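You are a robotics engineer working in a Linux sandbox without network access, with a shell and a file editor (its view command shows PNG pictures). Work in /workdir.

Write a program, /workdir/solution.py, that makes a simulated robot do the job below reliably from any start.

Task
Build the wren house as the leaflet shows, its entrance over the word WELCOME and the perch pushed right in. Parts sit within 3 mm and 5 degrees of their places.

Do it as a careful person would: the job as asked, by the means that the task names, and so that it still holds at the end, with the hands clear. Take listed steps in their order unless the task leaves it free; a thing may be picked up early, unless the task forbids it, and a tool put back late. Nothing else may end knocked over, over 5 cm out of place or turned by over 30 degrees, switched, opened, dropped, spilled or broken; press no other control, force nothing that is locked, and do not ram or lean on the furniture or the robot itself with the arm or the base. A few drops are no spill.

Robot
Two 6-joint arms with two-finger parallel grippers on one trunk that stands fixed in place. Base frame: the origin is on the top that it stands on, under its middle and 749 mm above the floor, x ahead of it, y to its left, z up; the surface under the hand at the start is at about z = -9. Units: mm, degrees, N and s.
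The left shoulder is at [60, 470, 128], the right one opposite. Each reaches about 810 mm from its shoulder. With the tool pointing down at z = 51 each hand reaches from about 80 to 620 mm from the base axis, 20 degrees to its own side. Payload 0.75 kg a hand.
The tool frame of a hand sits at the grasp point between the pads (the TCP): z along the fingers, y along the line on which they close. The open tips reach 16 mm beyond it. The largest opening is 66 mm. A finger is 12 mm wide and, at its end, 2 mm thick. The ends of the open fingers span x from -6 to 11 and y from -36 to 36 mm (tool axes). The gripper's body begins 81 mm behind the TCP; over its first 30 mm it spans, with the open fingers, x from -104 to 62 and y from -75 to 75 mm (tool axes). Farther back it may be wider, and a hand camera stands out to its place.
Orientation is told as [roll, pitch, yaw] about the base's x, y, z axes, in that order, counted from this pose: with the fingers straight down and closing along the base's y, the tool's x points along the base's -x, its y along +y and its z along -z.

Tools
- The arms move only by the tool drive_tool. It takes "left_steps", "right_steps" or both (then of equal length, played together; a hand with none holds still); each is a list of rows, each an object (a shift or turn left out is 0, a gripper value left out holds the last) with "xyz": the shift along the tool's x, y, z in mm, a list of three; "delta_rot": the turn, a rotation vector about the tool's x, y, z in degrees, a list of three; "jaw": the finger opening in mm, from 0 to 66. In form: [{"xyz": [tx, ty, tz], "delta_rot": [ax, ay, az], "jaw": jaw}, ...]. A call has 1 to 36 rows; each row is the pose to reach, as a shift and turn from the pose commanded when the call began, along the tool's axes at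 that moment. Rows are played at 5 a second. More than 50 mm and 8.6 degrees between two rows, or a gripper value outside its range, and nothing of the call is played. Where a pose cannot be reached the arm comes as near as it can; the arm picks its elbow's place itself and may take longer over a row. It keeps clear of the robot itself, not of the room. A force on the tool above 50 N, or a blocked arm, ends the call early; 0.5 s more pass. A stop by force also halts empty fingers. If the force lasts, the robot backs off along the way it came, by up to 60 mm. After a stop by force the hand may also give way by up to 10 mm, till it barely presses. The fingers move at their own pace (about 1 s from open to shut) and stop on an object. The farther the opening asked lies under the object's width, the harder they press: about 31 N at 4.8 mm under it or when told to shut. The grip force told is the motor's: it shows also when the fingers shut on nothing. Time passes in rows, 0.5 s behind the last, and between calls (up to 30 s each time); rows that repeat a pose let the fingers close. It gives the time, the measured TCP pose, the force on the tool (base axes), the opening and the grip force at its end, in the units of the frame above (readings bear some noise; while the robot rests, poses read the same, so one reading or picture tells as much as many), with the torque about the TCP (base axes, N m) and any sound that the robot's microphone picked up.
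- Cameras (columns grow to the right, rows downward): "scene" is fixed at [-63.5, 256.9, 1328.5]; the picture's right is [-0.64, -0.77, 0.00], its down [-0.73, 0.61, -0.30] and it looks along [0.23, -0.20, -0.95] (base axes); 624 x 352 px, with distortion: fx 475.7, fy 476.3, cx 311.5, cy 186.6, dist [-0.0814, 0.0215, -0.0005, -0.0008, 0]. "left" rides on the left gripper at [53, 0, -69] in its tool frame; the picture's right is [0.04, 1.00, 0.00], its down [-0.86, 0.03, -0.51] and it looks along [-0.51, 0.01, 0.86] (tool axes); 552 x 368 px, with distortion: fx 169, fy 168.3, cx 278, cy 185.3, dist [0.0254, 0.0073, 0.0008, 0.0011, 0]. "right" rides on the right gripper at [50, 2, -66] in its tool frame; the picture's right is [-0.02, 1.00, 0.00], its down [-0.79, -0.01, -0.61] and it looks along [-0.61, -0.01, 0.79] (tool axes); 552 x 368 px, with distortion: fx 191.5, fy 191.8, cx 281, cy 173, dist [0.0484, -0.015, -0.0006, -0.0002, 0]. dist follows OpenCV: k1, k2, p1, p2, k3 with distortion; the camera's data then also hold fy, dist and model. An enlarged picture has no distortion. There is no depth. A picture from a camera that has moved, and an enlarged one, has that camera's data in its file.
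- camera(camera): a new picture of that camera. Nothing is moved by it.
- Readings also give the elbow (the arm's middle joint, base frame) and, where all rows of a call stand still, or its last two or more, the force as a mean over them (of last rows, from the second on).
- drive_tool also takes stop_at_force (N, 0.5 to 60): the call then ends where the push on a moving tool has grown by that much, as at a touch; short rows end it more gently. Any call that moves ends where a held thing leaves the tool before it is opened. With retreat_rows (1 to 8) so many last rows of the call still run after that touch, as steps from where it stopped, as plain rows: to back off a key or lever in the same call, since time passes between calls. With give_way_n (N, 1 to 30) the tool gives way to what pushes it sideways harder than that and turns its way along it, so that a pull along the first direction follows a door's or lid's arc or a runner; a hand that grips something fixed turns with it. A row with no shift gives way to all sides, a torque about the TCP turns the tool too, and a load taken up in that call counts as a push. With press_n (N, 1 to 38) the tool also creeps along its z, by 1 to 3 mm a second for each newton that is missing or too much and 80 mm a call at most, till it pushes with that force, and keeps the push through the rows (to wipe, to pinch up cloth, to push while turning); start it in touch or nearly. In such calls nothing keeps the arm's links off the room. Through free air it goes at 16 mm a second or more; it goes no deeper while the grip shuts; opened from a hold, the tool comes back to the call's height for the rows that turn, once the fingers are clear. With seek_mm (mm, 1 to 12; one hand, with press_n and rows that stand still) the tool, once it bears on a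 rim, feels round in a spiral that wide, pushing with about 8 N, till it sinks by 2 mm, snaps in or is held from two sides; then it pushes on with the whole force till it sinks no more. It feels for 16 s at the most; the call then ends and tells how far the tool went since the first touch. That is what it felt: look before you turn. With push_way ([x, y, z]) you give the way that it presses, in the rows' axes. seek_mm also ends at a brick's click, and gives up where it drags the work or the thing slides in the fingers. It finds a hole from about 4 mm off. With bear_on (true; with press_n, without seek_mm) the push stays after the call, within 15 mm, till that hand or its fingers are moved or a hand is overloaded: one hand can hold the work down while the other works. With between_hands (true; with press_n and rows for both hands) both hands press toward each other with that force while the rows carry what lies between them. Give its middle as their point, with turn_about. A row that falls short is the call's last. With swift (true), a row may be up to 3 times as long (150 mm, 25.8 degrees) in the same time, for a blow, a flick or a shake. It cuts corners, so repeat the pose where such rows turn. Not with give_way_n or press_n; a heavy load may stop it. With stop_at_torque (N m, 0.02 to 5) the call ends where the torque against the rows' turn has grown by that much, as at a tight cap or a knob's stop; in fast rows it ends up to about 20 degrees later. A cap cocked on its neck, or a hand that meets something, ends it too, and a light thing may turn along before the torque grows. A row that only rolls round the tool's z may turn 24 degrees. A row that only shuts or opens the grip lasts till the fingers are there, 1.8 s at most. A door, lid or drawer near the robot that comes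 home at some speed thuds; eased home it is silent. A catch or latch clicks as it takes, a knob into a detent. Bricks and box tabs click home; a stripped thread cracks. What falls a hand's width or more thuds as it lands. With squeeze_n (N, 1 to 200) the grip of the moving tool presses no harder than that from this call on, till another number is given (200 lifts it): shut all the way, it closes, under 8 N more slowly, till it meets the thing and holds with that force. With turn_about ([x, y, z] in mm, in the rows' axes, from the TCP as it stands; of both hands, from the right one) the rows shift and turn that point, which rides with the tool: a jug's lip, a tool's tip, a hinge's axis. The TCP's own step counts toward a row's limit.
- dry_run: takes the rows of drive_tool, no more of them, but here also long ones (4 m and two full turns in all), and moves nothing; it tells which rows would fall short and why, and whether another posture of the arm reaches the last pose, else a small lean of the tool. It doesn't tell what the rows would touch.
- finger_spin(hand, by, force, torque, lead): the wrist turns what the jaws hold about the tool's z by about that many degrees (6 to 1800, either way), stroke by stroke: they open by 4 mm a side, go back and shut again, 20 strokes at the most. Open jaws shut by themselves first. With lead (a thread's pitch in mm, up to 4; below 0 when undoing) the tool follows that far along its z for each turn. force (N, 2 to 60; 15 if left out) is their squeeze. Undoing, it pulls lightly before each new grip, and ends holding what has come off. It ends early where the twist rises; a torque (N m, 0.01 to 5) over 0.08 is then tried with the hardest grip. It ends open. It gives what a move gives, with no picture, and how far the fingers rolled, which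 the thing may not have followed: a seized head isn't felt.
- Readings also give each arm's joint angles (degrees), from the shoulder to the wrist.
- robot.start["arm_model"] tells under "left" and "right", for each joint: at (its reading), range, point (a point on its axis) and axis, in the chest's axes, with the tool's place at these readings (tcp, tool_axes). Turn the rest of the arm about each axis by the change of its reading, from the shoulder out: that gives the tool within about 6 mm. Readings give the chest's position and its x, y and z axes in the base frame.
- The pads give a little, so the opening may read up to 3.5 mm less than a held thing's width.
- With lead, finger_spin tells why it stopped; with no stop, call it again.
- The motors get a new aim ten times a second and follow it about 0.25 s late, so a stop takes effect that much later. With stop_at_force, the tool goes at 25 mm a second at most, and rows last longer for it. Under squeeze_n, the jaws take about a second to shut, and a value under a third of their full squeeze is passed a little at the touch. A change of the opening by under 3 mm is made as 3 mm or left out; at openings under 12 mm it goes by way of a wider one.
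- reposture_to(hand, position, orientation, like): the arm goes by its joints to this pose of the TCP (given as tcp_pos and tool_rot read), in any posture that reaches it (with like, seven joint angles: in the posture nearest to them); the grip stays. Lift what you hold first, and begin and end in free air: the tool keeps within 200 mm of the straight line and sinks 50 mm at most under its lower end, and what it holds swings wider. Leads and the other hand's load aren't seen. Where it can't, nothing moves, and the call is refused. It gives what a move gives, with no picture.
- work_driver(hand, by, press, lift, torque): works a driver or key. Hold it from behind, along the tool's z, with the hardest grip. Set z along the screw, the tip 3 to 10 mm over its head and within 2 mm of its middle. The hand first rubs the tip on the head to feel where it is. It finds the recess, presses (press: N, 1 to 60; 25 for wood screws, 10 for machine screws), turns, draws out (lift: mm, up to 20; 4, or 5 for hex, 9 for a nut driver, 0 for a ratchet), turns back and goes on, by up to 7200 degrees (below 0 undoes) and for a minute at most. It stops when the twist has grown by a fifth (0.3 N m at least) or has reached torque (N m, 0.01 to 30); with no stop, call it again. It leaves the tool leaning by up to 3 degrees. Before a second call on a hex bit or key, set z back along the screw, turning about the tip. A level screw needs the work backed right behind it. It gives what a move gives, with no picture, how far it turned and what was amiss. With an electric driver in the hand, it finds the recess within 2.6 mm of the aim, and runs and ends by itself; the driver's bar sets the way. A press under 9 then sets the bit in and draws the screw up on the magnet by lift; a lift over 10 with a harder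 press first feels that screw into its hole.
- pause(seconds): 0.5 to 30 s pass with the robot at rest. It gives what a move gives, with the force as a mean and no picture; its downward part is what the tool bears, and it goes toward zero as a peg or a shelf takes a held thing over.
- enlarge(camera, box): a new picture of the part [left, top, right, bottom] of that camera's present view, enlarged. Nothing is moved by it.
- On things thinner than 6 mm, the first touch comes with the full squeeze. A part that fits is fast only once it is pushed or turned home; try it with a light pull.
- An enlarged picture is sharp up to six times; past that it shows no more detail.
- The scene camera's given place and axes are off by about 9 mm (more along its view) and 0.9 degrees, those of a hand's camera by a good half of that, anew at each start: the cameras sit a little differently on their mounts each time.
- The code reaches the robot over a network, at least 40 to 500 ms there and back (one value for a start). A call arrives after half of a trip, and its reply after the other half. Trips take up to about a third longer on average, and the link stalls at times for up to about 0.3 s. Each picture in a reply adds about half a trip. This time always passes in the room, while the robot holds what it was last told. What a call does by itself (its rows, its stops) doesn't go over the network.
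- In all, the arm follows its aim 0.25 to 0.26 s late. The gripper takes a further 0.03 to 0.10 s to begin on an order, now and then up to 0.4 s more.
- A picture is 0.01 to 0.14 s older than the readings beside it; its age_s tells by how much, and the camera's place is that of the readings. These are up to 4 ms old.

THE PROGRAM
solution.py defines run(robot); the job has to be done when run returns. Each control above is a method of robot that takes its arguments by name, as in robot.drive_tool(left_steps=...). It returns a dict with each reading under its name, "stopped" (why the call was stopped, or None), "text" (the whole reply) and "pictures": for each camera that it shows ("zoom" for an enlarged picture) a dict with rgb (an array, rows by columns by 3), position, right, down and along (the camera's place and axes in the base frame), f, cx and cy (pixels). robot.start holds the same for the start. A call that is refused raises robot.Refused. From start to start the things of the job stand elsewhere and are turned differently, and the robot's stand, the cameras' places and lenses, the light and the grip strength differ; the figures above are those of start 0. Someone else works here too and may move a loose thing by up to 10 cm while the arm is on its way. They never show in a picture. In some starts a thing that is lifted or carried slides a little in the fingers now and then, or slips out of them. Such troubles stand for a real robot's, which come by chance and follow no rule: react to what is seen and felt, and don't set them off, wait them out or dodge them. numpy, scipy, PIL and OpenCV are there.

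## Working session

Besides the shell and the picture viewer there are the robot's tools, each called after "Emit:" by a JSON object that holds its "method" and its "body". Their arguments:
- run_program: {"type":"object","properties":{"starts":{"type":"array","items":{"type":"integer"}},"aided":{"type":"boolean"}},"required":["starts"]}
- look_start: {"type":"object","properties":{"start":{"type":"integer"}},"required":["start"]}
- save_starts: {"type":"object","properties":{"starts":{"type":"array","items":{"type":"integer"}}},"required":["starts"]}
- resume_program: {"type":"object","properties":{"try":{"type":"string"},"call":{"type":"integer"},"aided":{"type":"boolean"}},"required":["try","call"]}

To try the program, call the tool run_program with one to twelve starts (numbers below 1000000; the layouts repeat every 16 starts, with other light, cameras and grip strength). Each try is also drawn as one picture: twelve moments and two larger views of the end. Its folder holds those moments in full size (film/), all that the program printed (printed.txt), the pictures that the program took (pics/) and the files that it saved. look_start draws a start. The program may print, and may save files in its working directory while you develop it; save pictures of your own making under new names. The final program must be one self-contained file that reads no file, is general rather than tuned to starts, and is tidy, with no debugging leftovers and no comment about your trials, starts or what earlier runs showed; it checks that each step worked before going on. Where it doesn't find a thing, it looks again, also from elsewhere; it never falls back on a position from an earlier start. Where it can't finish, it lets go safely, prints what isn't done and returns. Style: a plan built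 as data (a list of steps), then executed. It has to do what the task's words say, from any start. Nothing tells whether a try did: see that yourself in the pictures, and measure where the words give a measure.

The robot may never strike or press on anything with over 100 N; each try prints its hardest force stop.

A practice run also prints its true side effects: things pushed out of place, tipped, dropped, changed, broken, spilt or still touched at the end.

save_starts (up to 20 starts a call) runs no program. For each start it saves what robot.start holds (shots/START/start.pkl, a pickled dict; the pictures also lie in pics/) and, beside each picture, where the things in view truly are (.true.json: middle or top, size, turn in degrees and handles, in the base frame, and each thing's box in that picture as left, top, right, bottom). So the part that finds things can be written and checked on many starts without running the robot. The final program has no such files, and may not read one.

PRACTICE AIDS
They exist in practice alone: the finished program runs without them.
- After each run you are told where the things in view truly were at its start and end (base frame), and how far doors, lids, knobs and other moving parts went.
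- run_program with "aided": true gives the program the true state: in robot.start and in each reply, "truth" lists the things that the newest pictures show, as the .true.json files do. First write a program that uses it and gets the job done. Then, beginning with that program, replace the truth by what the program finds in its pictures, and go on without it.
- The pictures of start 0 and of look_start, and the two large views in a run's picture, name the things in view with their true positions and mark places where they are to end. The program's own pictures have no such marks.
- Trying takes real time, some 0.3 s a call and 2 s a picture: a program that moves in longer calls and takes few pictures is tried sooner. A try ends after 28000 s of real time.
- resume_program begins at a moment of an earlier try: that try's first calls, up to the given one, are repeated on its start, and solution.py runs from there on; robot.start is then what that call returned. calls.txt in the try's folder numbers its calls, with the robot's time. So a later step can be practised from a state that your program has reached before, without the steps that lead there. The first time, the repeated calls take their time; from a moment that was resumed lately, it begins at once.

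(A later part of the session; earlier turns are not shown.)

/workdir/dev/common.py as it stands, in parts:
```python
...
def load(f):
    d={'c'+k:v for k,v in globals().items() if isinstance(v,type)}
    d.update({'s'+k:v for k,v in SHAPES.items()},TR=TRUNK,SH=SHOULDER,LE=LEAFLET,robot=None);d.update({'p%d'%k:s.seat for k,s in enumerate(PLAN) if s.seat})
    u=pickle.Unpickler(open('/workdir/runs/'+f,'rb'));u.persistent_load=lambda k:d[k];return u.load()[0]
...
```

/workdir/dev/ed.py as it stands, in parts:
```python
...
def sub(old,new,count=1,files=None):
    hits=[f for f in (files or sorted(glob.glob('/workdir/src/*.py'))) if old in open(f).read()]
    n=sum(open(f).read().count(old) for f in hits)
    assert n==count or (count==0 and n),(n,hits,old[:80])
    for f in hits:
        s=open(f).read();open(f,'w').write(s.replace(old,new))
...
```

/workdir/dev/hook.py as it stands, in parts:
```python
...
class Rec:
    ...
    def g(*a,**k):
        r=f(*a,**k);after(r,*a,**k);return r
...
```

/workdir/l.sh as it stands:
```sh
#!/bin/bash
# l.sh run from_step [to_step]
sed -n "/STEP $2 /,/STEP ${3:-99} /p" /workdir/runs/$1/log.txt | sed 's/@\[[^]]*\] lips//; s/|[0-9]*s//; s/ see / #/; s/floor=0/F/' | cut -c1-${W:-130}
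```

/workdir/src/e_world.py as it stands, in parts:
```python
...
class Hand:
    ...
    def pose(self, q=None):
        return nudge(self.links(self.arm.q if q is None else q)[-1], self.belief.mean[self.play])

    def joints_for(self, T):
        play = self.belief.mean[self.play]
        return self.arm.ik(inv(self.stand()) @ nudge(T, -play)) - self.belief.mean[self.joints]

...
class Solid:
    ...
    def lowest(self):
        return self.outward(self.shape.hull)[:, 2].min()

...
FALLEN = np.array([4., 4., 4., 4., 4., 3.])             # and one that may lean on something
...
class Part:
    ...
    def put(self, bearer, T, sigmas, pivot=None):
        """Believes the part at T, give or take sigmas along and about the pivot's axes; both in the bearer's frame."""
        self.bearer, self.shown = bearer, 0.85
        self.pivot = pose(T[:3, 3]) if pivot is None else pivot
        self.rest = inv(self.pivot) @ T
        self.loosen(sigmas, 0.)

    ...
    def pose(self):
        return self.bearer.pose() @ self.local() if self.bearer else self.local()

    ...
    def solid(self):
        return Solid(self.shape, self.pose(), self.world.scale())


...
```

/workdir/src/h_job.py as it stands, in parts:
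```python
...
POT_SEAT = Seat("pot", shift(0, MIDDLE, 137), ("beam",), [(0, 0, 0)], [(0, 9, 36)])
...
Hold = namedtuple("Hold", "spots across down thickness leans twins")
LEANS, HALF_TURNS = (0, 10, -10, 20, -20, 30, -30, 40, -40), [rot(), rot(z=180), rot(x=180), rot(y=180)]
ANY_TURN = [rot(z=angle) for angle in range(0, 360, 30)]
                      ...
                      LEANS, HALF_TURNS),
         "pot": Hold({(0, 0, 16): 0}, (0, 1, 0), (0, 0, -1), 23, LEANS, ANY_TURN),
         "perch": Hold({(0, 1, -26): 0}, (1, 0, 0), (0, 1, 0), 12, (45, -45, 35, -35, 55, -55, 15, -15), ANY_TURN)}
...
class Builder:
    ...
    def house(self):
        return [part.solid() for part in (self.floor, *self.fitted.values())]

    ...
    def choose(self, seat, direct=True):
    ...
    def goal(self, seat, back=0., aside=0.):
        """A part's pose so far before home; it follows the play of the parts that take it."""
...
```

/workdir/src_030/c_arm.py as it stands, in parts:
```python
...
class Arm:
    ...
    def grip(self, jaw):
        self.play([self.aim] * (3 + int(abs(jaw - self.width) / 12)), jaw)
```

View /workdir/runs/031_start33/film.png

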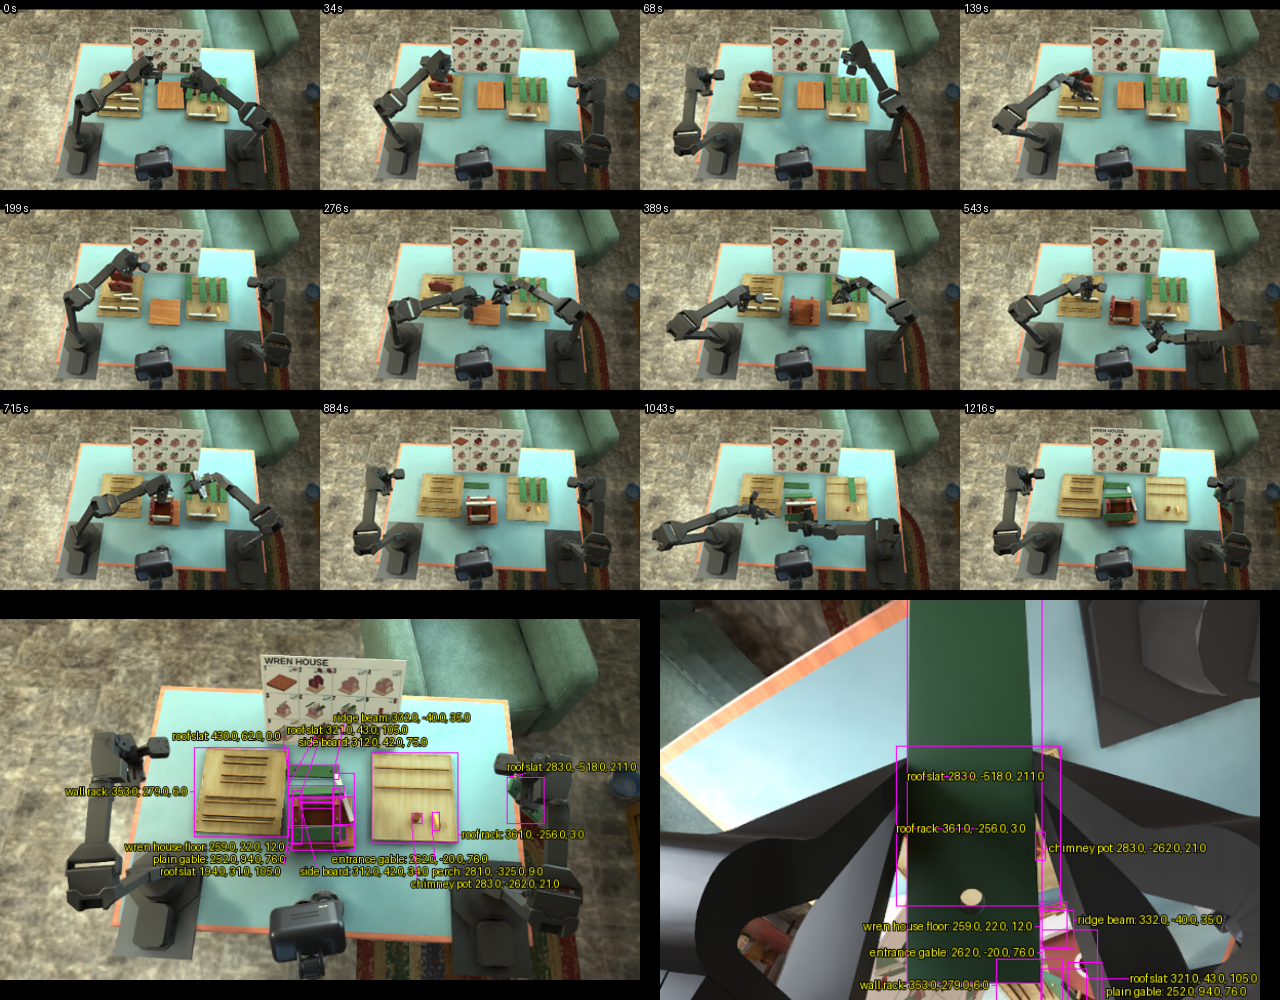

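```bash
cd /workdir && cat src/e_world.py; cat dev/common.py dev/ed.py
```

```text
# ---------------------------------------------------------------- what is where

def twists(origin, axes=np.eye(3)):
    """The motion (about the base origin) of a mm along and a degree about each of three axes through a point."""
    spin = np.radians(axes)
    return np.block([[axes, np.cross(origin, spin.T).T], [np.zeros((3, 3)), spin]])


class Belief:
    """A Kalman filter over everything that isn't known exactly."""

    def __init__(self):
        self.mean, self.cov = np.zeros(0), np.zeros((0, 0))

    def add(self, sigmas):
        slots = len(self.mean) + np.arange(len(sigmas))
        self.mean, self.cov = np.pad(self.mean, (0, len(sigmas))), np.pad(self.cov, (0, len(sigmas)))
        self.loosen(slots, sigmas)
        return slots

    def loosen(self, slots, sigmas, keep=1.):
        self.mean[slots] *= keep
        self.cov[slots] *= keep
        self.cov[:, slots] *= keep
        spread = np.diag(sigmas) if np.ndim(sigmas) == 1 else sigmas
        self.cov[np.ix_(slots, slots)] += spread @ spread.T

    def columns(self, slots, block):
        full = np.zeros((len(block), len(self.mean)))
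        full[:, slots] = block
        return full

    def posterior(self, H):
        cov = np.linalg.solve(np.eye(len(H)) + self.cov @ H, self.cov)
        return (cov + cov.T) / 2

    def step(self, prior, H, g):
        """One Gauss-Newton step on normal equations that were set up at the present mean."""
        self.mean = prior + self.posterior(H) @ (g + H @ (self.mean - prior))


class Hand:
    """Where an arm's tool and camera truly are: the readings, corrected by what the pictures have shown."""

    PLAY = np.array([0.6, 0.6, 0.6, 0.15, 0.15, 0.15])

    def __init__(self, belief, arm):
        self.belief, self.arm = belief, arm
        self.base = belief.add([3., 3., 3., 0.3, 0.3, 0.3])
        self.joints = belief.add([0.4, 0.6, 0.8, 3.5, 3.5, 3.5])
        self.play = belief.add(self.PLAY)
        self.mount = belief.add([3.5, 3.5, 4., 0.4, 0.4, 0.4])
        self.seen_at, self.cast = arm.q, np.zeros(2)

    def stand(self):
        return nudge(pose(self.arm.shoulder), self.belief.mean[self.base]) @ pose(-self.arm.shoulder)

    def links(self, q):
        stand = self.stand()
        return [stand @ T for T in self.arm.links(q + self.belief.mean[self.joints])]

    def pose(self, q=None):
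        return nudge(self.links(self.arm.q if q is None else q)[-1], self.belief.mean[self.play])

    def joints_for(self, T):
        play = self.belief.mean[self.play]
        return self.arm.ik(inv(self.stand()) @ nudge(T, -play)) - self.belief.mean[self.joints]

    def motions(self, q=None):
        links = self.links(self.arm.q if q is None else q)
        joints = [twists(T[:3, 3], T[:3, :3])[:, k] for T, k in zip(links, (5, 4, 4, 5, 4, 5))]
        block = np.c_[twists(self.arm.shoulder), np.transpose(joints), twists(links[-1][:3, 3])]
        return self.belief.columns(np.r_[self.base, self.joints, self.play], block)

    def lens(self):
        return nudge(self.arm.told_mount, self.belief.mean[self.mount])

    def camera(self, q=None):
        return self.pose(q) @ self.lens()

    def camera_motions(self, q):
        return self.motions(q) + self.belief.columns(self.mount, twists(self.camera(q)[:3, 3], self.pose(q)[:3, :3]))

    def fingers(self, q, width):
        return [Solid(shape, self.pose(q) @ shift(y=side * width / 2)) for side, shape in FINGERS.items()]

    def solids(self, q, width):
        return self.fingers(q, width) + [Solid(PALM, self.pose(q)), Solid(FOREARM, self.links(q)[2])]

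    def arrive(self, q):
        """What the correction leaves unexplained changes with the posture."""
        mm, degrees = apart(self.arm.fk(self.seen_at), self.arm.fk(q))
        way = (mm + 2 * degrees) / 120.
        keep = np.exp(-way ** 2 - 0.3 * way)
        self.belief.loosen(self.play, self.PLAY * np.sqrt(1 - keep ** 2), keep)
        self.seen_at = q


class Solid:
    """A shape at a place."""

    def __init__(self, shape, T, scale=1.):
        self.shape, self.T, self.scale = shape, T, scale
        self.middle, self.radius = self.outward(shape.middle), shape.radius * scale

    def outward(self, points):
        return apply(self.T, points * self.scale)

    def inward(self, points):
        return apply(inv(self.T), points) / self.scale

    def lowest(self):
        return self.outward(self.shape.hull)[:, 2].min()

    def hides(self, eye, points):
        eye = self.inward(eye)
        rays = self.inward(points) - eye
        lengths = np.linalg.norm(rays, axis=1)
        rays, towards = unit(rays), self.shape.middle - eye
        near = np.flatnonzero(towards @ towards - (rays @ towards) ** 2 < self.shape.radius ** 2)
        hidden = np.zeros(len(points), bool)
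        if len(near):
            planes, starts = self.shape.planes, self.shape.starts
            slopes = rays[near] @ planes[:, :3].T + 1e-12
            cuts = -(planes[:, :3] @ eye + planes[:, 3] + 0.03) / slopes
            enter = np.maximum.reduceat(np.where(slopes < 0, cuts, 0), starts, 1)
            leave = np.minimum.reduceat(np.where(slopes > 0, cuts, 1e9), starts, 1)
            hidden[near] = ((enter < leave) & (enter < lengths[near, None] - 0.2)).any(1)
        return hidden

    def gaps(self, points, limit):
        """At least how far each point is from the solid, up to the limit."""
        local, gaps = self.inward(points), np.full(len(points), float(limit))
        near = (abs(local - self.shape.middle) < self.shape.half + limit).all(1)
        if near.any():
            heights = local[near] @ self.shape.planes[:, :3].T + self.shape.planes[:, 3]
            gaps[near] = np.minimum(np.maximum.reduceat(heights, self.shape.starts, 1).min(1) * self.scale, limit)
        return gaps

    def overlaps(self, other):
        return any((a.gaps(b.outward(b.shape.core), 1) < 0).mean() > 0.15 for a, b in ((self, other), (other, self)))


RESTING = np.array([4., 4., 4., 0.3, 0.3, 3.])          # how well a part is known that has just been spotted
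FALLEN = np.array([4., 4., 4., 4., 4., 3.])             # and one that may lean on something
NUDGED = np.array([1., 1., 0.05, 0.02, 0.02, 0.6])      # how a thing on the work top may have moved
GRIPPED = np.array([1.5, 0.7, 1.5, 1.5, 3., 1.5])       # how well a part's place in the fingers is known
SEATED = np.array([0.3, 0.3, 0.3, 0.3, 0.3, 0.3])       # the play of a part in its seat


class Part:
    """A part of the kit. Its bearer is a hand, the house's floor, or None for the work top."""

    def __init__(self, world, kind):
        self.world, self.belief, self.kind = world, world.belief, kind
        self.slots = self.belief.add(np.ones(6))
        self.put(None, pose(), np.ones(6))

    @property
    def shape(self):
        return SHAPES[self.kind]

    def put(self, bearer, T, sigmas, pivot=None):
        """Believes the part at T, give or take sigmas along and about the pivot's axes; both in the bearer's frame."""
        self.bearer, self.shown = bearer, 0.85
        self.pivot = pose(T[:3, 3]) if pivot is None else pivot
        self.rest = inv(self.pivot) @ T
        self.loosen(sigmas, 0.)

    def loosen(self, sigmas, keep=1.):
        spread = np.diag(sigmas)
        if self.kind in ROUND:
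            spread[3:] -= np.outer(self.rest[:3, 2], self.rest[:3, 2]) @ spread[3:]
        self.belief.loosen(self.slots, spread, keep)

    def local(self):
        return self.pivot @ nudge(pose(), self.belief.mean[self.slots]) @ self.rest

    def pose(self):
        return self.bearer.pose() @ self.local() if self.bearer else self.local()

    def motions(self):
        T = (self.bearer.pose() if self.bearer else pose()) @ self.pivot @ pose(self.belief.mean[self.slots[:3]])
        own = self.belief.columns(self.slots, twists(T[:3, 3], T[:3, :3]))
        return own + self.bearer.motions() if self.bearer else own

    def family(self):
        return [self] + [part for part in self.world.parts if part.bearer is self]

    def between_rails(self):
        racked = self.kind in WALLS and self.bearer is None and self.local()[2, 2] > 0.9
        return racked & (self.shape.points[:, 2] < RAIL_HEIGHT)

    def solid(self):
        return Solid(self.shape, self.pose(), self.world.scale())


class Outline:
    """The edges of a part that a picture ought to show, and the edges that it does show near them."""

    SPACING, MOST = 5., 260
    QUIRKS = np.array([0.08, 0.08, 0.08, 0.06, 0.06, 0.06, 0.15, 0.5])     # errors that all its points share

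    def __init__(self, picture, part, screens):
        self.picture, self.part = picture, part
        shape, solid, camera = part.shape, part.solid(), picture.camera()
        M = inv(camera) @ solid.T
        view = unit(solid.inward(camera[:3, 3]) - shape.points)
        a, b = (view * shape.n1).sum(1), (view * shape.n2).sum(1)
        keep = np.flatnonzero(((a * b < 0) | shape.sharp & (np.minimum(a, b) > 0.08)) & ~part.between_rails())
        seen = apply(M, shape.points[keep] * solid.scale)
        along = picture.project(seen + shape.STEP * shape.tangents[keep] @ M[:3, :3].T) - picture.project(seen)
        length = np.linalg.norm(along, axis=1) * picture.shows(seen, 5)
        chosen = shape.rank[keep] < length / max(self.SPACING, length.sum() / self.MOST)
        keep, seen, along = keep[chosen], seen[chosen], along[chosen]
        for screen in screens:
            chosen = ~screen.hides(camera[:3, 3], apply(camera, seen))
            keep, seen, along = keep[chosen], seen[chosen], along[chosen]
        self.points, self.paints, self.rim = shape.points[keep], shape.paints[keep], (a * b)[keep] < 0
        self.uv, self.along = picture.project(seen), unit(along)
        self.across = self.along[:, ::-1] * (-1, 1)
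        out = shape.n1[keep] + shape.n2[keep]
        self.across *= np.where(((picture.project(seen + 0.2 * out @ M[:3, :3].T) - self.uv) * self.across).sum(1) < 0, -1, 1)[:, None]
        side = unit(np.cross(view[keep], shape.tangents[keep]))
        lean = (side * out).sum(1)
        bevel = shape.bevel * (self.paints == shape.paint)
        self.points = self.points - side * (bevel * np.where(self.rim, lean - np.sign(lean), 0.3 * lean))[:, None]
        self.trust = np.where(self.rim, 1., 1 / (1 + 2 * bevel))

    def __len__(self):
        return len(self.points)

    def linearize(self):
        """How far each point has moved across its edge, and how that changes with the part's motion, size and bulge."""
        picture, solid, camera = self.picture, self.part.solid(), self.picture.camera()
        places = solid.outward(self.points)
        seen = apply(inv(camera), places)
        uv = picture.project(seen)
        slope = np.stack([((picture.project(seen + 0.01 * axis) - uv) * self.across).sum(1) * 100 for axis in camera[:3, :3]], 1)
        centre = places.mean(0)
        self.drift = ((uv - self.uv) * self.across).sum(1)
        self.J = np.c_[slope, np.radians(np.cross(places - centre, slope)),
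                       (slope * (places - solid.T[:3, 3])).sum(1) / 100, self.rim]
        motions = self.part.motions() - picture.hand.camera_motions(picture.q)
        self.chain = np.vstack([np.linalg.solve(twists(centre), motions), self.part.belief.columns(self.part.world.size, [[1.], [0.]])])

    def search(self, reach):
        """Finds the steps in colour within reach (pixels) of each point."""
        picture, self.reach = self.picture, reach
        offsets = np.arange(-reach - 4, reach + 5)
        line = self.uv[:, None] + offsets[None, :, None] * self.across[:, None]
        strips = [picture.sample(picture.smooth, line + k * self.along[:, None]) for k in (-2.2, -0.7, 0.7, 2.2)]
        colour, sideways = sum(strips) / 4, (strips[3] - strips[0])[:, 4:-4] / 2.2
        rise = np.linalg.norm(colour[:, 4:-2] - colour[:, 2:-4], axis=-1)
        before, here, after = rise[:, :-2], rise[:, 1:-1], rise[:, 2:]
        self.offsets = offsets[4:-4] + np.clip(0.5 * (before - after) / np.minimum(before - 2 * here + after, -1e-6), -0.5, 0.5)
        clear = (here - np.linalg.norm(sideways, axis=-1) - 1.) / (colour[:, 4:-4].mean(-1) + 40)
        inner, outer = (picture.likeness(c, self.paints[:, None]) for c in (colour[:, 1:-7], colour[:, 7:-1]))
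        fitting = np.where(self.rim[:, None], inner * (1 - 0.5 * outer), 0.6 * np.maximum(inner, outer))
        self.evidence = ((here > before) & (here >= after)) * np.clip(clear / 0.1, 0, 1) * (0.25 + 0.75 * fitting)

    def match(self, tolerance):
        """The miss to the likeliest edge at each point, and that edge's weight."""
        miss = self.offsets - self.drift[:, None]
        weight = self.evidence / (1 + (miss / tolerance) ** 2) ** 2
        best = weight.argmax(1)[:, None]
        return np.take_along_axis(miss, best, 1)[:, 0], np.take_along_axis(weight, best, 1)[:, 0]

    def equations(self, tolerance, slack):
        miss, weight = self.match(tolerance)
        weighed = self.J.T * weight * self.trust / (0.5 * tolerance) ** 2
        H, g = weighed @ self.J, weighed @ miss
        doubt = np.linalg.inv(np.eye(8) + H * (self.QUIRKS + np.pad(slack, (0, 2))) ** 2)
        return self.chain.T @ doubt @ H @ self.chain, self.chain.T @ doubt @ g

    def hits(self, tolerance=1.5):
        return (((abs(self.offsets - self.drift[:, None]) < tolerance) * self.evidence).max(1) / 0.5).clip(0, 1)


class World:
    """The hands and the parts, kept in step with the pictures."""

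    def __init__(self, robot):
        self.robot, self.belief = robot, Belief()
        self.left, self.right = self.hands = [Hand(self.belief, Arm(robot, side)) for side in ("left", "right")]
        self.size = self.belief.add([5.])
        self.parts, self.probe, self.table = [], Part(self, "pot"), -5.
        self.fixtures = [Solid(TRUNK, pose())] + [Solid(SHOULDER, pose(hand.arm.shoulder)) for hand in self.hands]

    def scale(self):
        return 1 + self.belief.mean[self.size[0]] / 100

    def other(self, hand):
        return self.right if hand is self.left else self.left

    def outlines(self, pictures, parts):
        solids, outlines = [part.solid() for part in dict.fromkeys(self.parts + parts)], []
        for picture in pictures:
            screens = picture.hand.fingers(picture.q, picture.width) + solids
            screens += self.other(picture.hand).solids(*picture.other_arm)
            outlines += [Outline(picture, part, screens) for part in parts if picture.may_show(part.solid())]
        outlines = [outline for outline in outlines if len(outline) >= 6]
        for outline in outlines:
            outline.linearize()
        return outlines

    def spread(self, outline, cov):
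        """By how many pixels the outline may be off."""
        return np.sqrt(np.percentile(((outline.J @ (outline.chain @ cov @ outline.chain.T)) * outline.J).sum(1), 90) + 1e-9)

    def align(self, pictures, part):
        """Searches the whole range in which a part (with all it bears) may lie for the place where its edges show."""
        belief, random = self.belief, np.random.default_rng(0)
        slots = np.r_[part.slots, self.size]
        root = np.linalg.cholesky(belief.cov[np.ix_(slots, slots)] + 1e-6 * np.eye(7))
        start = belief.mean[slots].copy()
        for width in (1.3, 0.4):
            outlines = self.outlines(pictures, part.family())
            if not outlines:
                return
            J = np.vstack([o.J @ o.chain[:, slots] for o in outlines]) @ root
            reach = int(np.clip(2.5 * width * np.percentile(np.linalg.norm(J, axis=1), 90), 5, 70))
            for outline in outlines:
                outline.search(reach)
            evidence = np.pad(np.vstack([o.evidence for o in outlines]), ((0, 0), (20, 20))).astype(np.float32)
            stride = 1 + len(J) // 600
            J, evidence = J[::stride], evidence[::stride]
            gone = np.linalg.solve(root, belief.mean[slots] - start)
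            best = np.zeros((1, 7))
            for blur in np.geomspace(max(reach / 7, 1.5), 1., 8):
                jitter = width * 7 * blur / reach * (1 if len(best) == 1 else 0.3)
                guesses = np.vstack([best, best[random.integers(len(best), size=700)] + random.normal(0, jitter, (700, 7))])
                soft = np.max([np.roll(evidence, k, 1) * np.exp(-0.5 * (k / blur) ** 2) for k in range(-int(2 * blur), int(2 * blur) + 1)], 0)
                columns = np.clip(np.rint(J @ guesses.T) + reach + 20, 0, soft.shape[1] - 1).astype(int)
                scores = np.take_along_axis(soft, columns, 1).sum(0) - 0.002 * len(J) * ((guesses + gone) ** 2).sum(1)
                best = guesses[np.argsort(-scores)[:25]]
            belief.mean[slots] += root @ best[0]

    def see(self, pictures, loose=(), parts=None):
        """Fits the belief to pictures; tells for each part, with all it bears, which share of the edges shows."""
        belief = self.belief
        for picture in pictures:
            picture.hand.arrive(picture.q)
        roaming = any(abs(picture.q - picture.hand.seen_at).max() > 1 for picture in pictures)
        prior = belief.mean.copy()
        for part in loose:
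            self.align(pictures, part)
        cov = belief.cov.copy()
        for part in loose:
            cov[part.slots] = cov[:, part.slots] = 0
        for last in (False, True):
            outlines = self.outlines(pictures, self.parts if parts is None else parts)
            spreads = [1.5 if last else np.clip(1.5 * self.spread(o, cov), 2.5, 10) for o in outlines]
            for outline, spread in zip(outlines, spreads):
                outline.search(int(2 * (spread + roaming) + 1))
            for progress in (0., 1.) if last else (0., 0.3, 0.6, 0.9):
                H, g = np.zeros_like(cov), np.zeros_like(prior)
                for outline, spread in zip(outlines, spreads):
                    more = outline.equations(spread ** (1 - progress) * 1.2 ** progress + roaming, Hand.PLAY * roaming)
                    H, g = H + more[0], g + more[1]
                belief.step(prior, H, g)
                for outline in outlines:
                    outline.linearize()
        belief.cov = belief.posterior(H)
        hits = defaultdict(list)
        for outline in outlines:
            for owner in (outline.part, outline.part.bearer):
                hits[owner].extend(outline.hits())
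        return defaultdict(float, {part: sum(found) / (len(found) + 5) for part, found in hits.items()})

    def track(self, pictures, doubts):
        """Follows parts that may have moved so many times as far as usual, and farther if they then show less well."""
        belief, tries = self.belief, []
        for picture in pictures:
            picture.hand.arrive(picture.q)
        mean, cov, poor = belief.mean, belief.cov, []
        for wide in (0, 3, 8):
            belief.mean, belief.cov = mean.copy(), cov.copy()
            for part, doubt in doubts.items():
                more = wide * (part in poor)
                part.loosen(GRIPPED * (doubt + more) if part.bearer else NUDGED * (doubt + more) + 0.6 * bool(more))
                for rider in part.family()[1:]:
                    rider.loosen(SEATED / 4 * (doubt + min(more, 3)) * (1, 1, 1, 1 + 2 * (rider.kind in GABLES), 1, 1))
            shown = self.see(pictures, list(doubts))
            tries.append((sum(shown[part] for part in doubts) - 0.03 * np.sqrt(wide), belief.mean, belief.cov, shown))
            poor += [part for part in doubts if shown[part] < part.shown - 0.12]
            if all(shown[part] >= part.shown - 0.12 for part in poor):
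                break
        _, belief.mean, belief.cov, shown = max(tries, key=lambda result: result[0])
        for part in doubts:
            part.shown = max((part.shown + shown[part]) / 2, 0.7)
        return shown
import os
os.environ['OPENBLAS_NUM_THREADS']='1'
import pickle,glob,sys,json,time,types
sys.path.insert(0,'/workdir')
for _f in sorted(glob.glob('/workdir/src/*.py')): exec(compile(open(_f).read(),_f,'exec'))
np.set_printoptions(suppress=True,linewidth=200,precision=2)
cv2.setNumThreads(1)
def tile(ims,out,cols,scale=1):
    h=max(i.shape[0] for i in ims);w=max(i.shape[1] for i in ims);rows=-(-len(ims)//cols);M=np.zeros((rows*h,cols*w,3),np.uint8)
    for k,i in enumerate(ims):
        if i.ndim==2:i=i[...,None]
        M[k//cols*h:k//cols*h+i.shape[0],k%cols*w:k%cols*w+i.shape[1]]=i
    if scale!=1:M=cv2.resize(M,None,fx=scale,fy=scale,interpolation=cv2.INTER_AREA if scale<1 else cv2.INTER_CUBIC)
    cv2.imwrite('/workdir/pics/'+out+'.png',M[...,::-1])
def fakerobot(n): return types.SimpleNamespace(start=pickle.load(open(f'/workdir/shots/{n}/start.pkl','rb')))
KIND={'wren house floor':'floor','entrance gable':'entrance gable','plain gable':'plain gable','side board':'board','roof slat':'slat','ridge beam':'beam','chimney pot':'pot','perch':'perch'}
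def truth_parts(n):
    from lay import things
    ts=things(n%16);d={t['name']:np.array(t['size']) for t in ts}
    s=(d['wren house floor'][:2].sum()+d['roof slat'][1]+d['ridge beam'][0])/660;out=[]
    for t in ts:
        k=KIND.get(t['name'])
        if not k: continue
        R=rot(z=t['yaw'])
        if k=='perch': R=R@rot(x=-90)
        out.append((k,pose(np.array(t['centre'])-R@SHAPES[k].middle*s,R)))
    return out,s
def survey_pics(w,n,cols=(4,5),run='012'):
    L=pickle.load(open(f'/workdir/runs/{run}_start{n}/survey.pkl','rb'))
    for h in w.hands: h.arm.q=h.arm.ik(hand_pose((290,500*h.arm.sign,230),(0,0,0)))
    return [[Picture(l[c],*(w.hands if l[0]=='left' else w.hands[::-1])) for c in cols] for l in L]
def overlay(w,pic,z=1):
    im=cv2.resize(pic.rgb,None,fx=z,fy=z,interpolation=cv2.INTER_CUBIC)
    for o in w.outlines([pic],w.parts):
        o.search(4)
        for u,h in zip(o.uv,o.hits()): cv2.circle(im,tuple(np.round(((u+.5)*z-.5)*16).astype(int)),14,(0,255,255) if h>.5 else (255,0,255),-1,cv2.LINE_AA,4)
    return im
def _set(s,d):
    s.__dict__.update(d);s.rgb=cv2.imdecode(s.__dict__.pop('png'),1);s.smooth=cv2.GaussianBlur(s.rgb.astype(np.float32),(0,0),0.8)
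Picture.__setstate__=_set
def load(f):
    d={'c'+k:v for k,v in globals().items() if isinstance(v,type)}
    d.update({'s'+k:v for k,v in SHAPES.items()},TR=TRUNK,SH=SHOULDER,LE=LEAFLET,robot=None);d.update({'p%d'%k:s.seat for k,s in enumerate(PLAN) if s.seat})
    u=pickle.Unpickler(open('/workdir/runs/'+f,'rb'));u.persistent_load=lambda k:d[k];return u.load()[0]
def seeing(run,n):
    "builder,pictures,args,kwargs,seat"
    return load(f'{run}/s{n:03d}.pkl')
def pic_data(f):
    d=json.load(open(f));d['rgb']=cv2.imread(f[:-4]+'png')[...,::-1];return d
def redo_survey(run):
    "fresh builder whose tour() returns the saved survey pictures"
    start=pickle.load(open(f'/workdir/runs/{run}/rec.pkl','rb'))
    b=Builder(types.SimpleNamespace(start=start));w=b.world
    for h in w.hands: h.arm.q=h.arm.ik(hand_pose((290,500*h.arm.sign,230),(0,0,0)))
    fs=sorted(glob.glob(f'/workdir/runs/{run}/pics/*.json'),key=lambda f:int(os.path.basename(f).split('_')[0]))[3:39]
    pics=[Picture(pic_data(f),*(w.hands if k<18 else w.hands[::-1])) for k,f in enumerate(fs)]
    b.tour=lambda:pics
    return b,pics
import glob
def sub(old,new,count=1,files=None):
    hits=[f for f in (files or sorted(glob.glob('/workdir/src/*.py'))) if old in open(f).read()]
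    n=sum(open(f).read().count(old) for f in hits)
    assert n==count or (count==0 and n),(n,hits,old[:80])
    for f in hits:
        s=open(f).read();open(f,'w').write(s.replace(old,new))
def between(a,b,new,files=None):
    "replace from a (inclusive) up to b (exclusive)"
    hits=[f for f in (files or sorted(glob.glob('/workdir/src/*.py'))) if a in open(f).read()]
    assert len(hits)==1,(hits,a)
    s=open(hits[0]).read();assert s.count(a)==1,a
    i=s.index(a);j=s.index(b,i+len(a)) if b else len(s)
    open(hits[0],'w').write(s[:i]+new+s[j:])
HOOK=['/workdir/dev/hook.py']
```

```bash
cd /workdir/dev && ls ../runs/031_start37/s*.pkl | tail -22 | tr '\n' ' '; W=160 ../l.sh 031_start37 13 | head -24; W=160 ../l.sh 031_start40 14 | head -60; cat ../src/b_parts.py | sed -n 45,95p
```

```text
../runs/031_start37/s142.pkl ../runs/031_start37/s143.pkl ../runs/031_start37/s144.pkl ../runs/031_start37/s145.pkl ../runs/031_start37/s146.pkl ../runs/031_start37/s147.pkl ../runs/031_start37/s148.pkl ../runs/031_start37/s149.pkl ../runs/031_start37/state0.pkl ../runs/031_start37/state1.pkl ../runs/031_start37/state10.pkl ../runs/031_start37/state11.pkl ../runs/031_start37/state12.pkl ../runs/031_start37/state13.pkl ../runs/031_start37/state2.pkl ../runs/031_start37/state3.pkl ../runs/031_start37/state4.pkl ../runs/031_start37/state5.pkl ../runs/031_start37/state6.pkl ../runs/031_start37/state7.pkl ../runs/031_start37/state8.pkl ../runs/031_start37/state9.pkl 858 STEP 13 chimney pot real 1783 cpu 162
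858 grasp right 2.3 jaw 42 tip [ 0.   0.  15.2] z [ 0.2  0.  -1. ] q [71. 26. 65. -4. 79. 18.]
862 #147 pot=0.89 @[297.4 -257.1 -2.5 45. ]
865 #148 pot=0.90 @[297.5 -257.3 -2.5 45. ]
868 #149 pot=0.92 @[297.4 -257. -2.4 45. ]
870 grip 20.2
874 INJ drop at [ 311.6 -190.8  105.9]
875 SOUND heard: thud
876 grip 0.0
876 TROUBLE left the tool
877 grip 0.0
897 DID refind [   1.     0.    -0.1  298.9    0.1   -0.     1.  -170.7   -0.    -1.    -0.     1.6]
897 TRUTH [ 296.4 -153.8    1.5] [{'name': 'chimney pot', 'centre': [298.0, -155.0, 3.0], 'size': [23.0, 23.0, 34.0], 'yaw': 9.0, 'tilt': 91, 'foot_top_z': [-14
897 grasp left 67.3 jaw 42 tip [ 0.   0.  15.2] z [ 0.6  0.  -0.8] q [-70.   3. 107.   9.  30. -11.]
897 grasp left 65.2 jaw 42 tip [ 0.   0.  15.2] z [-0.6  0.  -0.8] q [-56.  52.  29. -35. 121. -64.]
897 TROUBLE no hand can get at the pot
915 DID refind [   1.     0.    -0.1  298.8    0.1   -0.     1.  -170.5   -0.    -1.    -0.     1.3]
915 TRUTH [ 296.3 -153.6    0.9] [{'name': 'chimney pot', 'centre': [298.0, -155.0, 3.0], 'size': [23.0, 23.0, 34.0], 'yaw': 9.0, 'tilt': 91, 'foot_top_z': [-14
915 grasp left 67.3 jaw 42 tip [ 0.   0.  15.2] z [ 0.6  0.  -0.8] q [-70.   3. 107.   9.  30. -11.]
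915 grasp left 65.2 jaw 42 tip [ 0.   0.  15.2] z [-0.6  0.  -0.8] q [-56.  52.  29. -35. 121. -64.]
915 TROUBLE no hand can get at the pot
933 DID refind [   1.     0.    -0.1  298.8    0.1   -0.     1.  -170.6    0.    -1.    -0.     0.9]
933 TRUTH [ 296.3 -153.7    0.6] [{'name': 'chimney pot', 'centre': [298.0, -155.0, 3.0], 'size': [23.0, 23.0, 34.0], 'yaw': 9.0, 'tilt': 91, 'foot_top_z': [-14
933 grasp left 67.3 jaw 42 tip [ 0.   0.  15.2] z [ 0.6  0.  -0.8] q [-70.   3. 107.   9.  30. -11.]
931 STEP 14 perch, pushed right in real 1604 cpu 168
931 grasp right 4.3 jaw 31 tip [  0.    1.  -24.7] z [0.  0.8 0.6] q [ 45.  21. 108.  53.  58. 114.]
935 #160 perch=0.94 @[306.8 -353.4 4.2 83.8]
938 #161 perch=0.90 @[306.7 -353.5 4.2 83.8]
944 #162 perch=0.81 @[306.7 -353.2 4.2 83.7]
946 grip 10.1
953 #163 F.87 perch=0.85  [1.1 -1.5 35.3] ang [-0.8 -0.4 -0.1] d[1.7 -0. -2.8 -0. -0.7 0.1]
956 #164 F.89 perch=0.82  [0.4 1.4 24.1] ang [-0.3 -0. -0.3] d[1.7 -0. -2.8 -0.1 -1. 0.1]
962 #165 F.78 perch=0.82  [0.2 1.6 23.9] ang [-0.5 -0.3 -0.2] d[1.8 -0. -2.8 -0.1 -1.3 0.1]
968 #166 F.82 perch=0.79  [0.7 -0.1 17. ] ang [-0.5 -0.5 -0.2] d[1.8 -0. -2.8 -0. -1.5 0. ]
980 #167 F.83 perch=0.82  [0.6 -0.1 17.8] ang [-0.5 -0.6 -0.2] d[1.8 0. -2.8 -0. -1.6 0. ]
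986 #168 F.80 perch=0.79  [0.3 0.4 18.3] ang [-0.2 -0.2 -0.1] d[1.9 0. -2.8 0. -1.8 -0. ]
990 #169 F.80 perch=0.80  [-0.3 0.6 11.1] ang [-0.2 0.1 -0. ] d[1.9 0. -2.8 0.1 -1.9 -0.1]
991  lean l 4 off [-3.  -1.5 -0.1 -0.   0.2 -0.4] trim [0. 0. 0. 0. 0. 0.] F [-0. -0. -1.]
992 INJ drop at [255.9 -68.6  45.3]
994 grip 10.1
994 TROUBLE left the tool
995 grip 10.1
996 TROUBLE there is no room to put the perch down
997 grip 10.1
998 TROUBLE there is no room to put the perch down
999 grip 10.1
1000 TROUBLE there is no room to put the perch down
1001 grip 10.1
1002 TROUBLE there is no room to put the perch down
1003 grip 10.1
1004 TROUBLE there is no room to put the perch down
1005 grip 10.1
1006 TROUBLE there is no room to put the perch down
1007 grip 10.1
1008 TROUBLE there is no room to put the perch down
1009 grip 10.1
1010 TROUBLE there is no room to put the perch down
1011 grip 10.1
1012 TROUBLE there is no room to put the perch down
1012 FAILED there is no room to put the perch down
1012 TROUBLE there is no room to put the perch down
    return shape.done()


def slat_shape():
    shape = Shape(GREEN, [box(-20, 20, -80, 80, 0, 9)])
    for y in (-HALF_SPAN, HALF_SPAN):
        shape.add_circle(shift(y=y), 3.6, 9, (0, 1), (0, 1), GREEN)
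    return shape.done()


def beam_shape():
    cuts = [-80, -65.4, -47.6, 47.6, 65.4, 80]
    shape = Shape(WHITE, [box(cuts[k], cuts[k + 1], -7, 7, 5 * (k % 2), 30) for k in range(5)])
    add_peg(shape, shift(z=30))
    return shape.done()


def pot_shape():
    shape = Shape(RED)
    shape.add_lathe(pose(), [(12, 0), (9.65, 31), (12, 31), (12, 36)], RED)
    shape.add_circle(pose(), 7, 36, (0, 1), (0, 1), RED)
    return shape.done()


def perch_shape():
    """Origin at the shoulder; the thin end points along +z."""
    shape = Shape(YELLOW)
    shape.add_lathe(pose(), [(5, -42), (6, -41), (6, 0), (4, 0), (4, TENON - 1.5), (3, TENON)], YELLOW)
    return shape.done()


SHAPES = {"floor": floor_shape(), "entrance gable": gable_shape(True), "plain gable": gable_shape(False),
          "board": Shape(WHITE, [box(-52.5, 52.5, -5, 5, 0, 40)], 1.).done(), "slat": slat_shape(),
          "beam": beam_shape(), "pot": pot_shape(), "perch": perch_shape()}
GABLES, ROUND = ("plain gable", "entrance gable"), ("pot", "perch")
WALLS, RAIL_HEIGHT = (*GABLES, "board"), 13.

# The gripper in its tool frame. Finger sections are (z, from x, to x, from y, to y), y counted from the pad.
FINGERTIP = np.array([2.7, 0., 16.3])
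FINGER_SECTIONS = [(16.3, -2., 7.7, 0.2, 1.5), (-32., -14.7, 19.4, 3.6, 20.6), (-60., -22., 26., 4., 24.)]


def finger_shape(side):
    sections = [box(x0, x1, side * y0, side * y1, z, z)[::2] for z, x0, x1, y0, y1 in FINGER_SECTIONS]
    return Shape(METAL, [np.vstack(pair) for pair in zip(sections, sections[1:])]).done()


FINGERS = {side: finger_shape(side) for side in (-1, 1)}
PALM = Shape(METAL, [box(-17, 20, -60, 60, -81, -60), box(-33, 27, -75, 75, -108, -81), box(36, 68, -20, 20, -94, -63),
                     box(-115, -33, -22, 22, -150, -102), box(-35, 35, -35, 35, -225, -108)]).done()
FOREARM = Shape(METAL, [box(-32, 32, -36, 36, -30, 320)]).done()
```

```bash
cd /workdir && cat slides.sh; for r in 024 025 026 027 028 029 030 031; do ./slides.sh $r 2>/dev/null; done | cut -c1-220
```

```text
#!/bin/bash
for d in /workdir/runs/$1*; do python3 - $d <<'E'
import sys,re,numpy as np
out=[];last=None
for l in open(sys.argv[1]+'/log.txt'):
    w=l.split()
    if len(w)<3 or '|' not in w[0]: continue
    t=float(w[0].split('|')[1][:-1])
    if w[1]=='STEP': step=w[2];last=None
    if w[1]=='grip': last=np.zeros(6) if last is None else last;t0=t
    if w[1]=='letgo': last=None
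    if 'left the' in l and w[1]=='STOPPED': out.append(f'{step}:DROP@{t-t0:.0f}s')
    m=re.search(r' d\[(.*?)\]',l)
    if m and last is not None:
        d=np.array(m.group(1).split(),float)
        if (d-last)[2]>2.2: out.append(f'{step}:{(d-last)[2]:.1f}mm/{(d-last)[4]:.0f}deg@{t-t0:.0f}s')
        last=d
if out: print(sys.argv[1].split('/')[-1],' '.join(out))
E
done
024_start3 14:2.5mm/-2deg@22s 14:2.8mm/0deg@23s
024_start5 3:3.4mm/-0deg@11s 6:8.1mm/0deg@12s 8:5.9mm/3deg@48s 11:3.1mm/0deg@20s 12:3.8mm/0deg@22s 12:13.1mm/0deg@25s 12:DROP@28s
024_start6 12:3.0mm/0deg@19s 14:3.6mm/2deg@27s
024_start8 4:5.8mm/9deg@9s 8:4.0mm/4deg@199s 10:DROP@13s 14:6.2mm/2deg@24s 14:7.6mm/1deg@23s 14:4.2mm/9deg@24s
026_start8 14:3.7mm/4deg@50s
027_start8 14:5.2mm/2deg@2s 14:2.6mm/3deg@39s
029_start12 2:3.4mm/0deg@13s 6:7.8mm/0deg@12s 8:4.2mm/0deg@13s 8:4.1mm/1deg@92s 10:2.5mm/0deg@14s 11:3.9mm/0deg@10s 12:3.7mm/-6deg@18s
029_start18 14:2.8mm/-4deg@93s
029_start20 14:2.4mm/-1deg@16s 14:9.4mm/-4deg@136s 14:2.9mm/-0deg@12s
029_start7 2:4.3mm/0deg@25s
030_start33 3:6.4mm/0deg@41s 4:2.4mm/2deg@10s 11:4.0mm/0deg@25s 12:4.2mm/-0deg@14s
030_start40 3:3.6mm/1deg@11s 6:2.6mm/28deg@13s 6:3.1mm/-0deg@139s
030_start57 2:4.5mm/0deg@12s 6:3.7mm/0deg@13s 11:2.3mm/0deg@12s
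030_start61 3:3.9mm/0deg@10s 6:4.7mm/-0deg@12s 8:4.2mm/0deg@32s 9:6.6mm/-2deg@11s 14:4.3mm/-2deg@80s
031_start30 14:7.4mm/-40deg@14s
031_start33 3:3.6mm/-0deg@63s 5:3.4mm/4deg@16s 7:4.9mm/1deg@12s
031_start37 3:4.0mm/0deg@12s 3:3.0mm/0deg@36s
031_start38 7:2.7mm/0deg@10s
031_start40 7:4.8mm/1deg@34s 10:3.9mm/-0deg@16s 12:2.6mm/0deg@18s
```

```bash
cd /workdir && cp -r src src_031
cd dev && cat > e1.py <<'E'
from ed import *
sub('''"pot": Hold({(0, 0, 16): 0}, (0, 1, 0), (0, 0, -1), 23, LEANS, ANY_TURN),''','''"pot": Hold({(0, 0, 16): 0}, (0, 1, 0), (0, 0, -1), 23, (*LEANS, 55, -55, 70, -70), ANY_TURN),''')
E
python3 e1.py; cat > t20.py <<'E'
from common import *
for run,T in(('031_start37',[1,0,-.1,298.8,.1,0,1,-170.5,0,-1,0,1.3]),('031_start38',[.7,0,-.7,523.8,.7,0,.7,-8,0,-1,0,9.5])):
    b=load(run+'/state13.pkl');w=b.world
    pot=[p for p in w.parts if p.kind=='pot'][0]
    T=np.reshape(T,(3,4));pot.put(None,pose(T[:,3],Rotation.from_matrix(T[:,:3]).as_matrix()),FALLEN)
    print(run,w.table,pot.solid().lowest())
    for d in(True,False):
        t=time.time();g=b.choose(POT_SEAT,d);print(g.pilot.arm.side,g.cost,g.grip[:3,2],(pot.pose()@g.twin@g.grip)[:3,2],g.pilot.hand.joints_for(b.goal(POT_SEAT)@g.seat_twin@g.grip),time.time()-t)
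E
python3 t20.py
```

```text
031_start37 -9.918037309717244 -9.51629283295564
right 46.59514954318196 [ 0.94  0.   -0.34] [ 0.03 -0.34 -0.94] [47.02 38.84 70.99 66.07 92.8  72.07] 3.404794454574585
right 40.614334567654225 [ 0.94  0.   -0.34] [ 0.03 -0.34 -0.94] [ 92.81  35.51  77.17 -71.43  87.83 -61.9 ] 0.6395227909088135
031_start38 -1.5009977993449972 -1.9338589906077903
left 11.411887438911954 [-0.82  0.   -0.57] [ 0.41 -0.41 -0.82] [-83.     7.05 107.82  67.31  46.9   89.41] 2.5780277252197266
left 7.593090230315621 [-0.82  0.   -0.57] [ 0.41 -0.41 -0.82] [-51.38  63.92  10.55 -53.88 134.82 -77.05] 0.1707620620727539
```

```bash
cd /workdir && grep -c "DID set_down" runs/029*/log.txt runs/030*/log.txt | grep -v ":0"; cat dev/t_ideal.py; cat runs/0{29,30,31}*/log.txt | awk '$2=="STEP"{s=$3} $2=="grasp"&&$4>14{print s,$3,$4}' | sort -n | uniq | tr '\n' ';'
```

```text
runs/030_start40/log.txt:1
runs/030_start59/log.txt:1
"ideal robot: python3 t_ideal.py run/stateK.pkl K"
from common import *
import traceback
class Fake:
    class Refused(Exception): pass
    def __init__(s,b): s.b=b;s.arms={p.arm.side:p.arm for p in b.pilots};s.n=0
    def reply(s,side,T,jaw=None):
        a=s.arms[side];aim=a.ik(T);q=a.q.copy();s.n+=1
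        for _ in range(4): q=np.clip(a.q,aim-(a.lead(q,1)-q),aim-(a.lead(q,-1)-q))
        T=a.fk(q);w=a.width if jaw is None else jaw
        if jaw==0: w=s.thick
        return {side+'_tcp_pos':T[:3,3],side+'_tool_rot':Rotation.from_matrix(T[:3,:3]@np.diag([-1.,1,-1])).as_euler('xyz',degrees=True),side+'_gripper_width':w,side+'_joint angles':[0]*7}
    def drive_tool(s,**kw):
        (k,rows),=kw.items();side=k[:-6];a=s.arms[side]
        return s.reply(side,a.fk(a.aim)@pose(rows[-1]['xyz'],rot(*rows[-1]['delta_rot'])),rows[0].get('jaw'))
    def reposture_to(s,hand,position,orientation,like): return s.reply(hand,hand_pose(position,orientation))
def ideal(b,first,verbose=True):
    r=Fake(b);b.world.robot=r
    for k,v in dict(backer=None,lost=[],shunned=[],reckoned=[],seat=None).items(): b.__dict__.setdefault(k,v)
    for a in r.arms.values(): a.robot=r
    state={'tamped':False}
    def look(pilots,points,doubts):
        for s,p in b.fitted.items():
            if not s.tight or state['tamped']: p.put(b.floor,b.sized(s.place),SEATED)
        return defaultdict(lambda:1.)
    b.look=look;tamp=b.tamp;poke=b.poke;choose=b.choose;out=[]
    def t(*a): tamp(*a);state['tamped']=True
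    def pk(pilots,T,touches,jaw,but):
        p,tool=poke(pilots,T,touches,jaw,but);out.append(f"poke:{p.arm.side[0]}{b.awkwardness(p,[tool],jaw,p.obstacles(but,False)):.0f}z{tool[:3,2].round(1)}");return p,tool
    def ch(*a):
        g=choose(*a);out.append(f'{g.pilot.arm.side[0]}{g.cost:.0f}');return g
    b.tamp,b.poke,b.choose=t,pk,ch
    for k,step in list(enumerate(PLAN))[first:]:
        r.thick=(HOLDS[step.seat.kind].thickness*b.world.scale() if step.seat else 6)-1
        try: getattr(b,step.action)(step.seat)
        except Trouble as e: out.append(f'TROUBLE {k} {e} {[f.name for f in traceback.extract_tb(e.__traceback__)][1:]}');break
    else:
        for p in b.pilots: b.park(p)
    print(' '.join(dict.fromkeys(out) if 0 else out),'calls',r.n,flush=True)
if __name__=='__main__':
    for f in sys.argv[2:]: ideal(load(f'{f}/state{sys.argv[1]}.pkl'),int(sys.argv[1]))
7 left 61.0;7 left 61.9;11 right 21.6;11 right 35.9;13 left 64.1;13 left 65.2;13 left 65.3;13 left 67.3;
```

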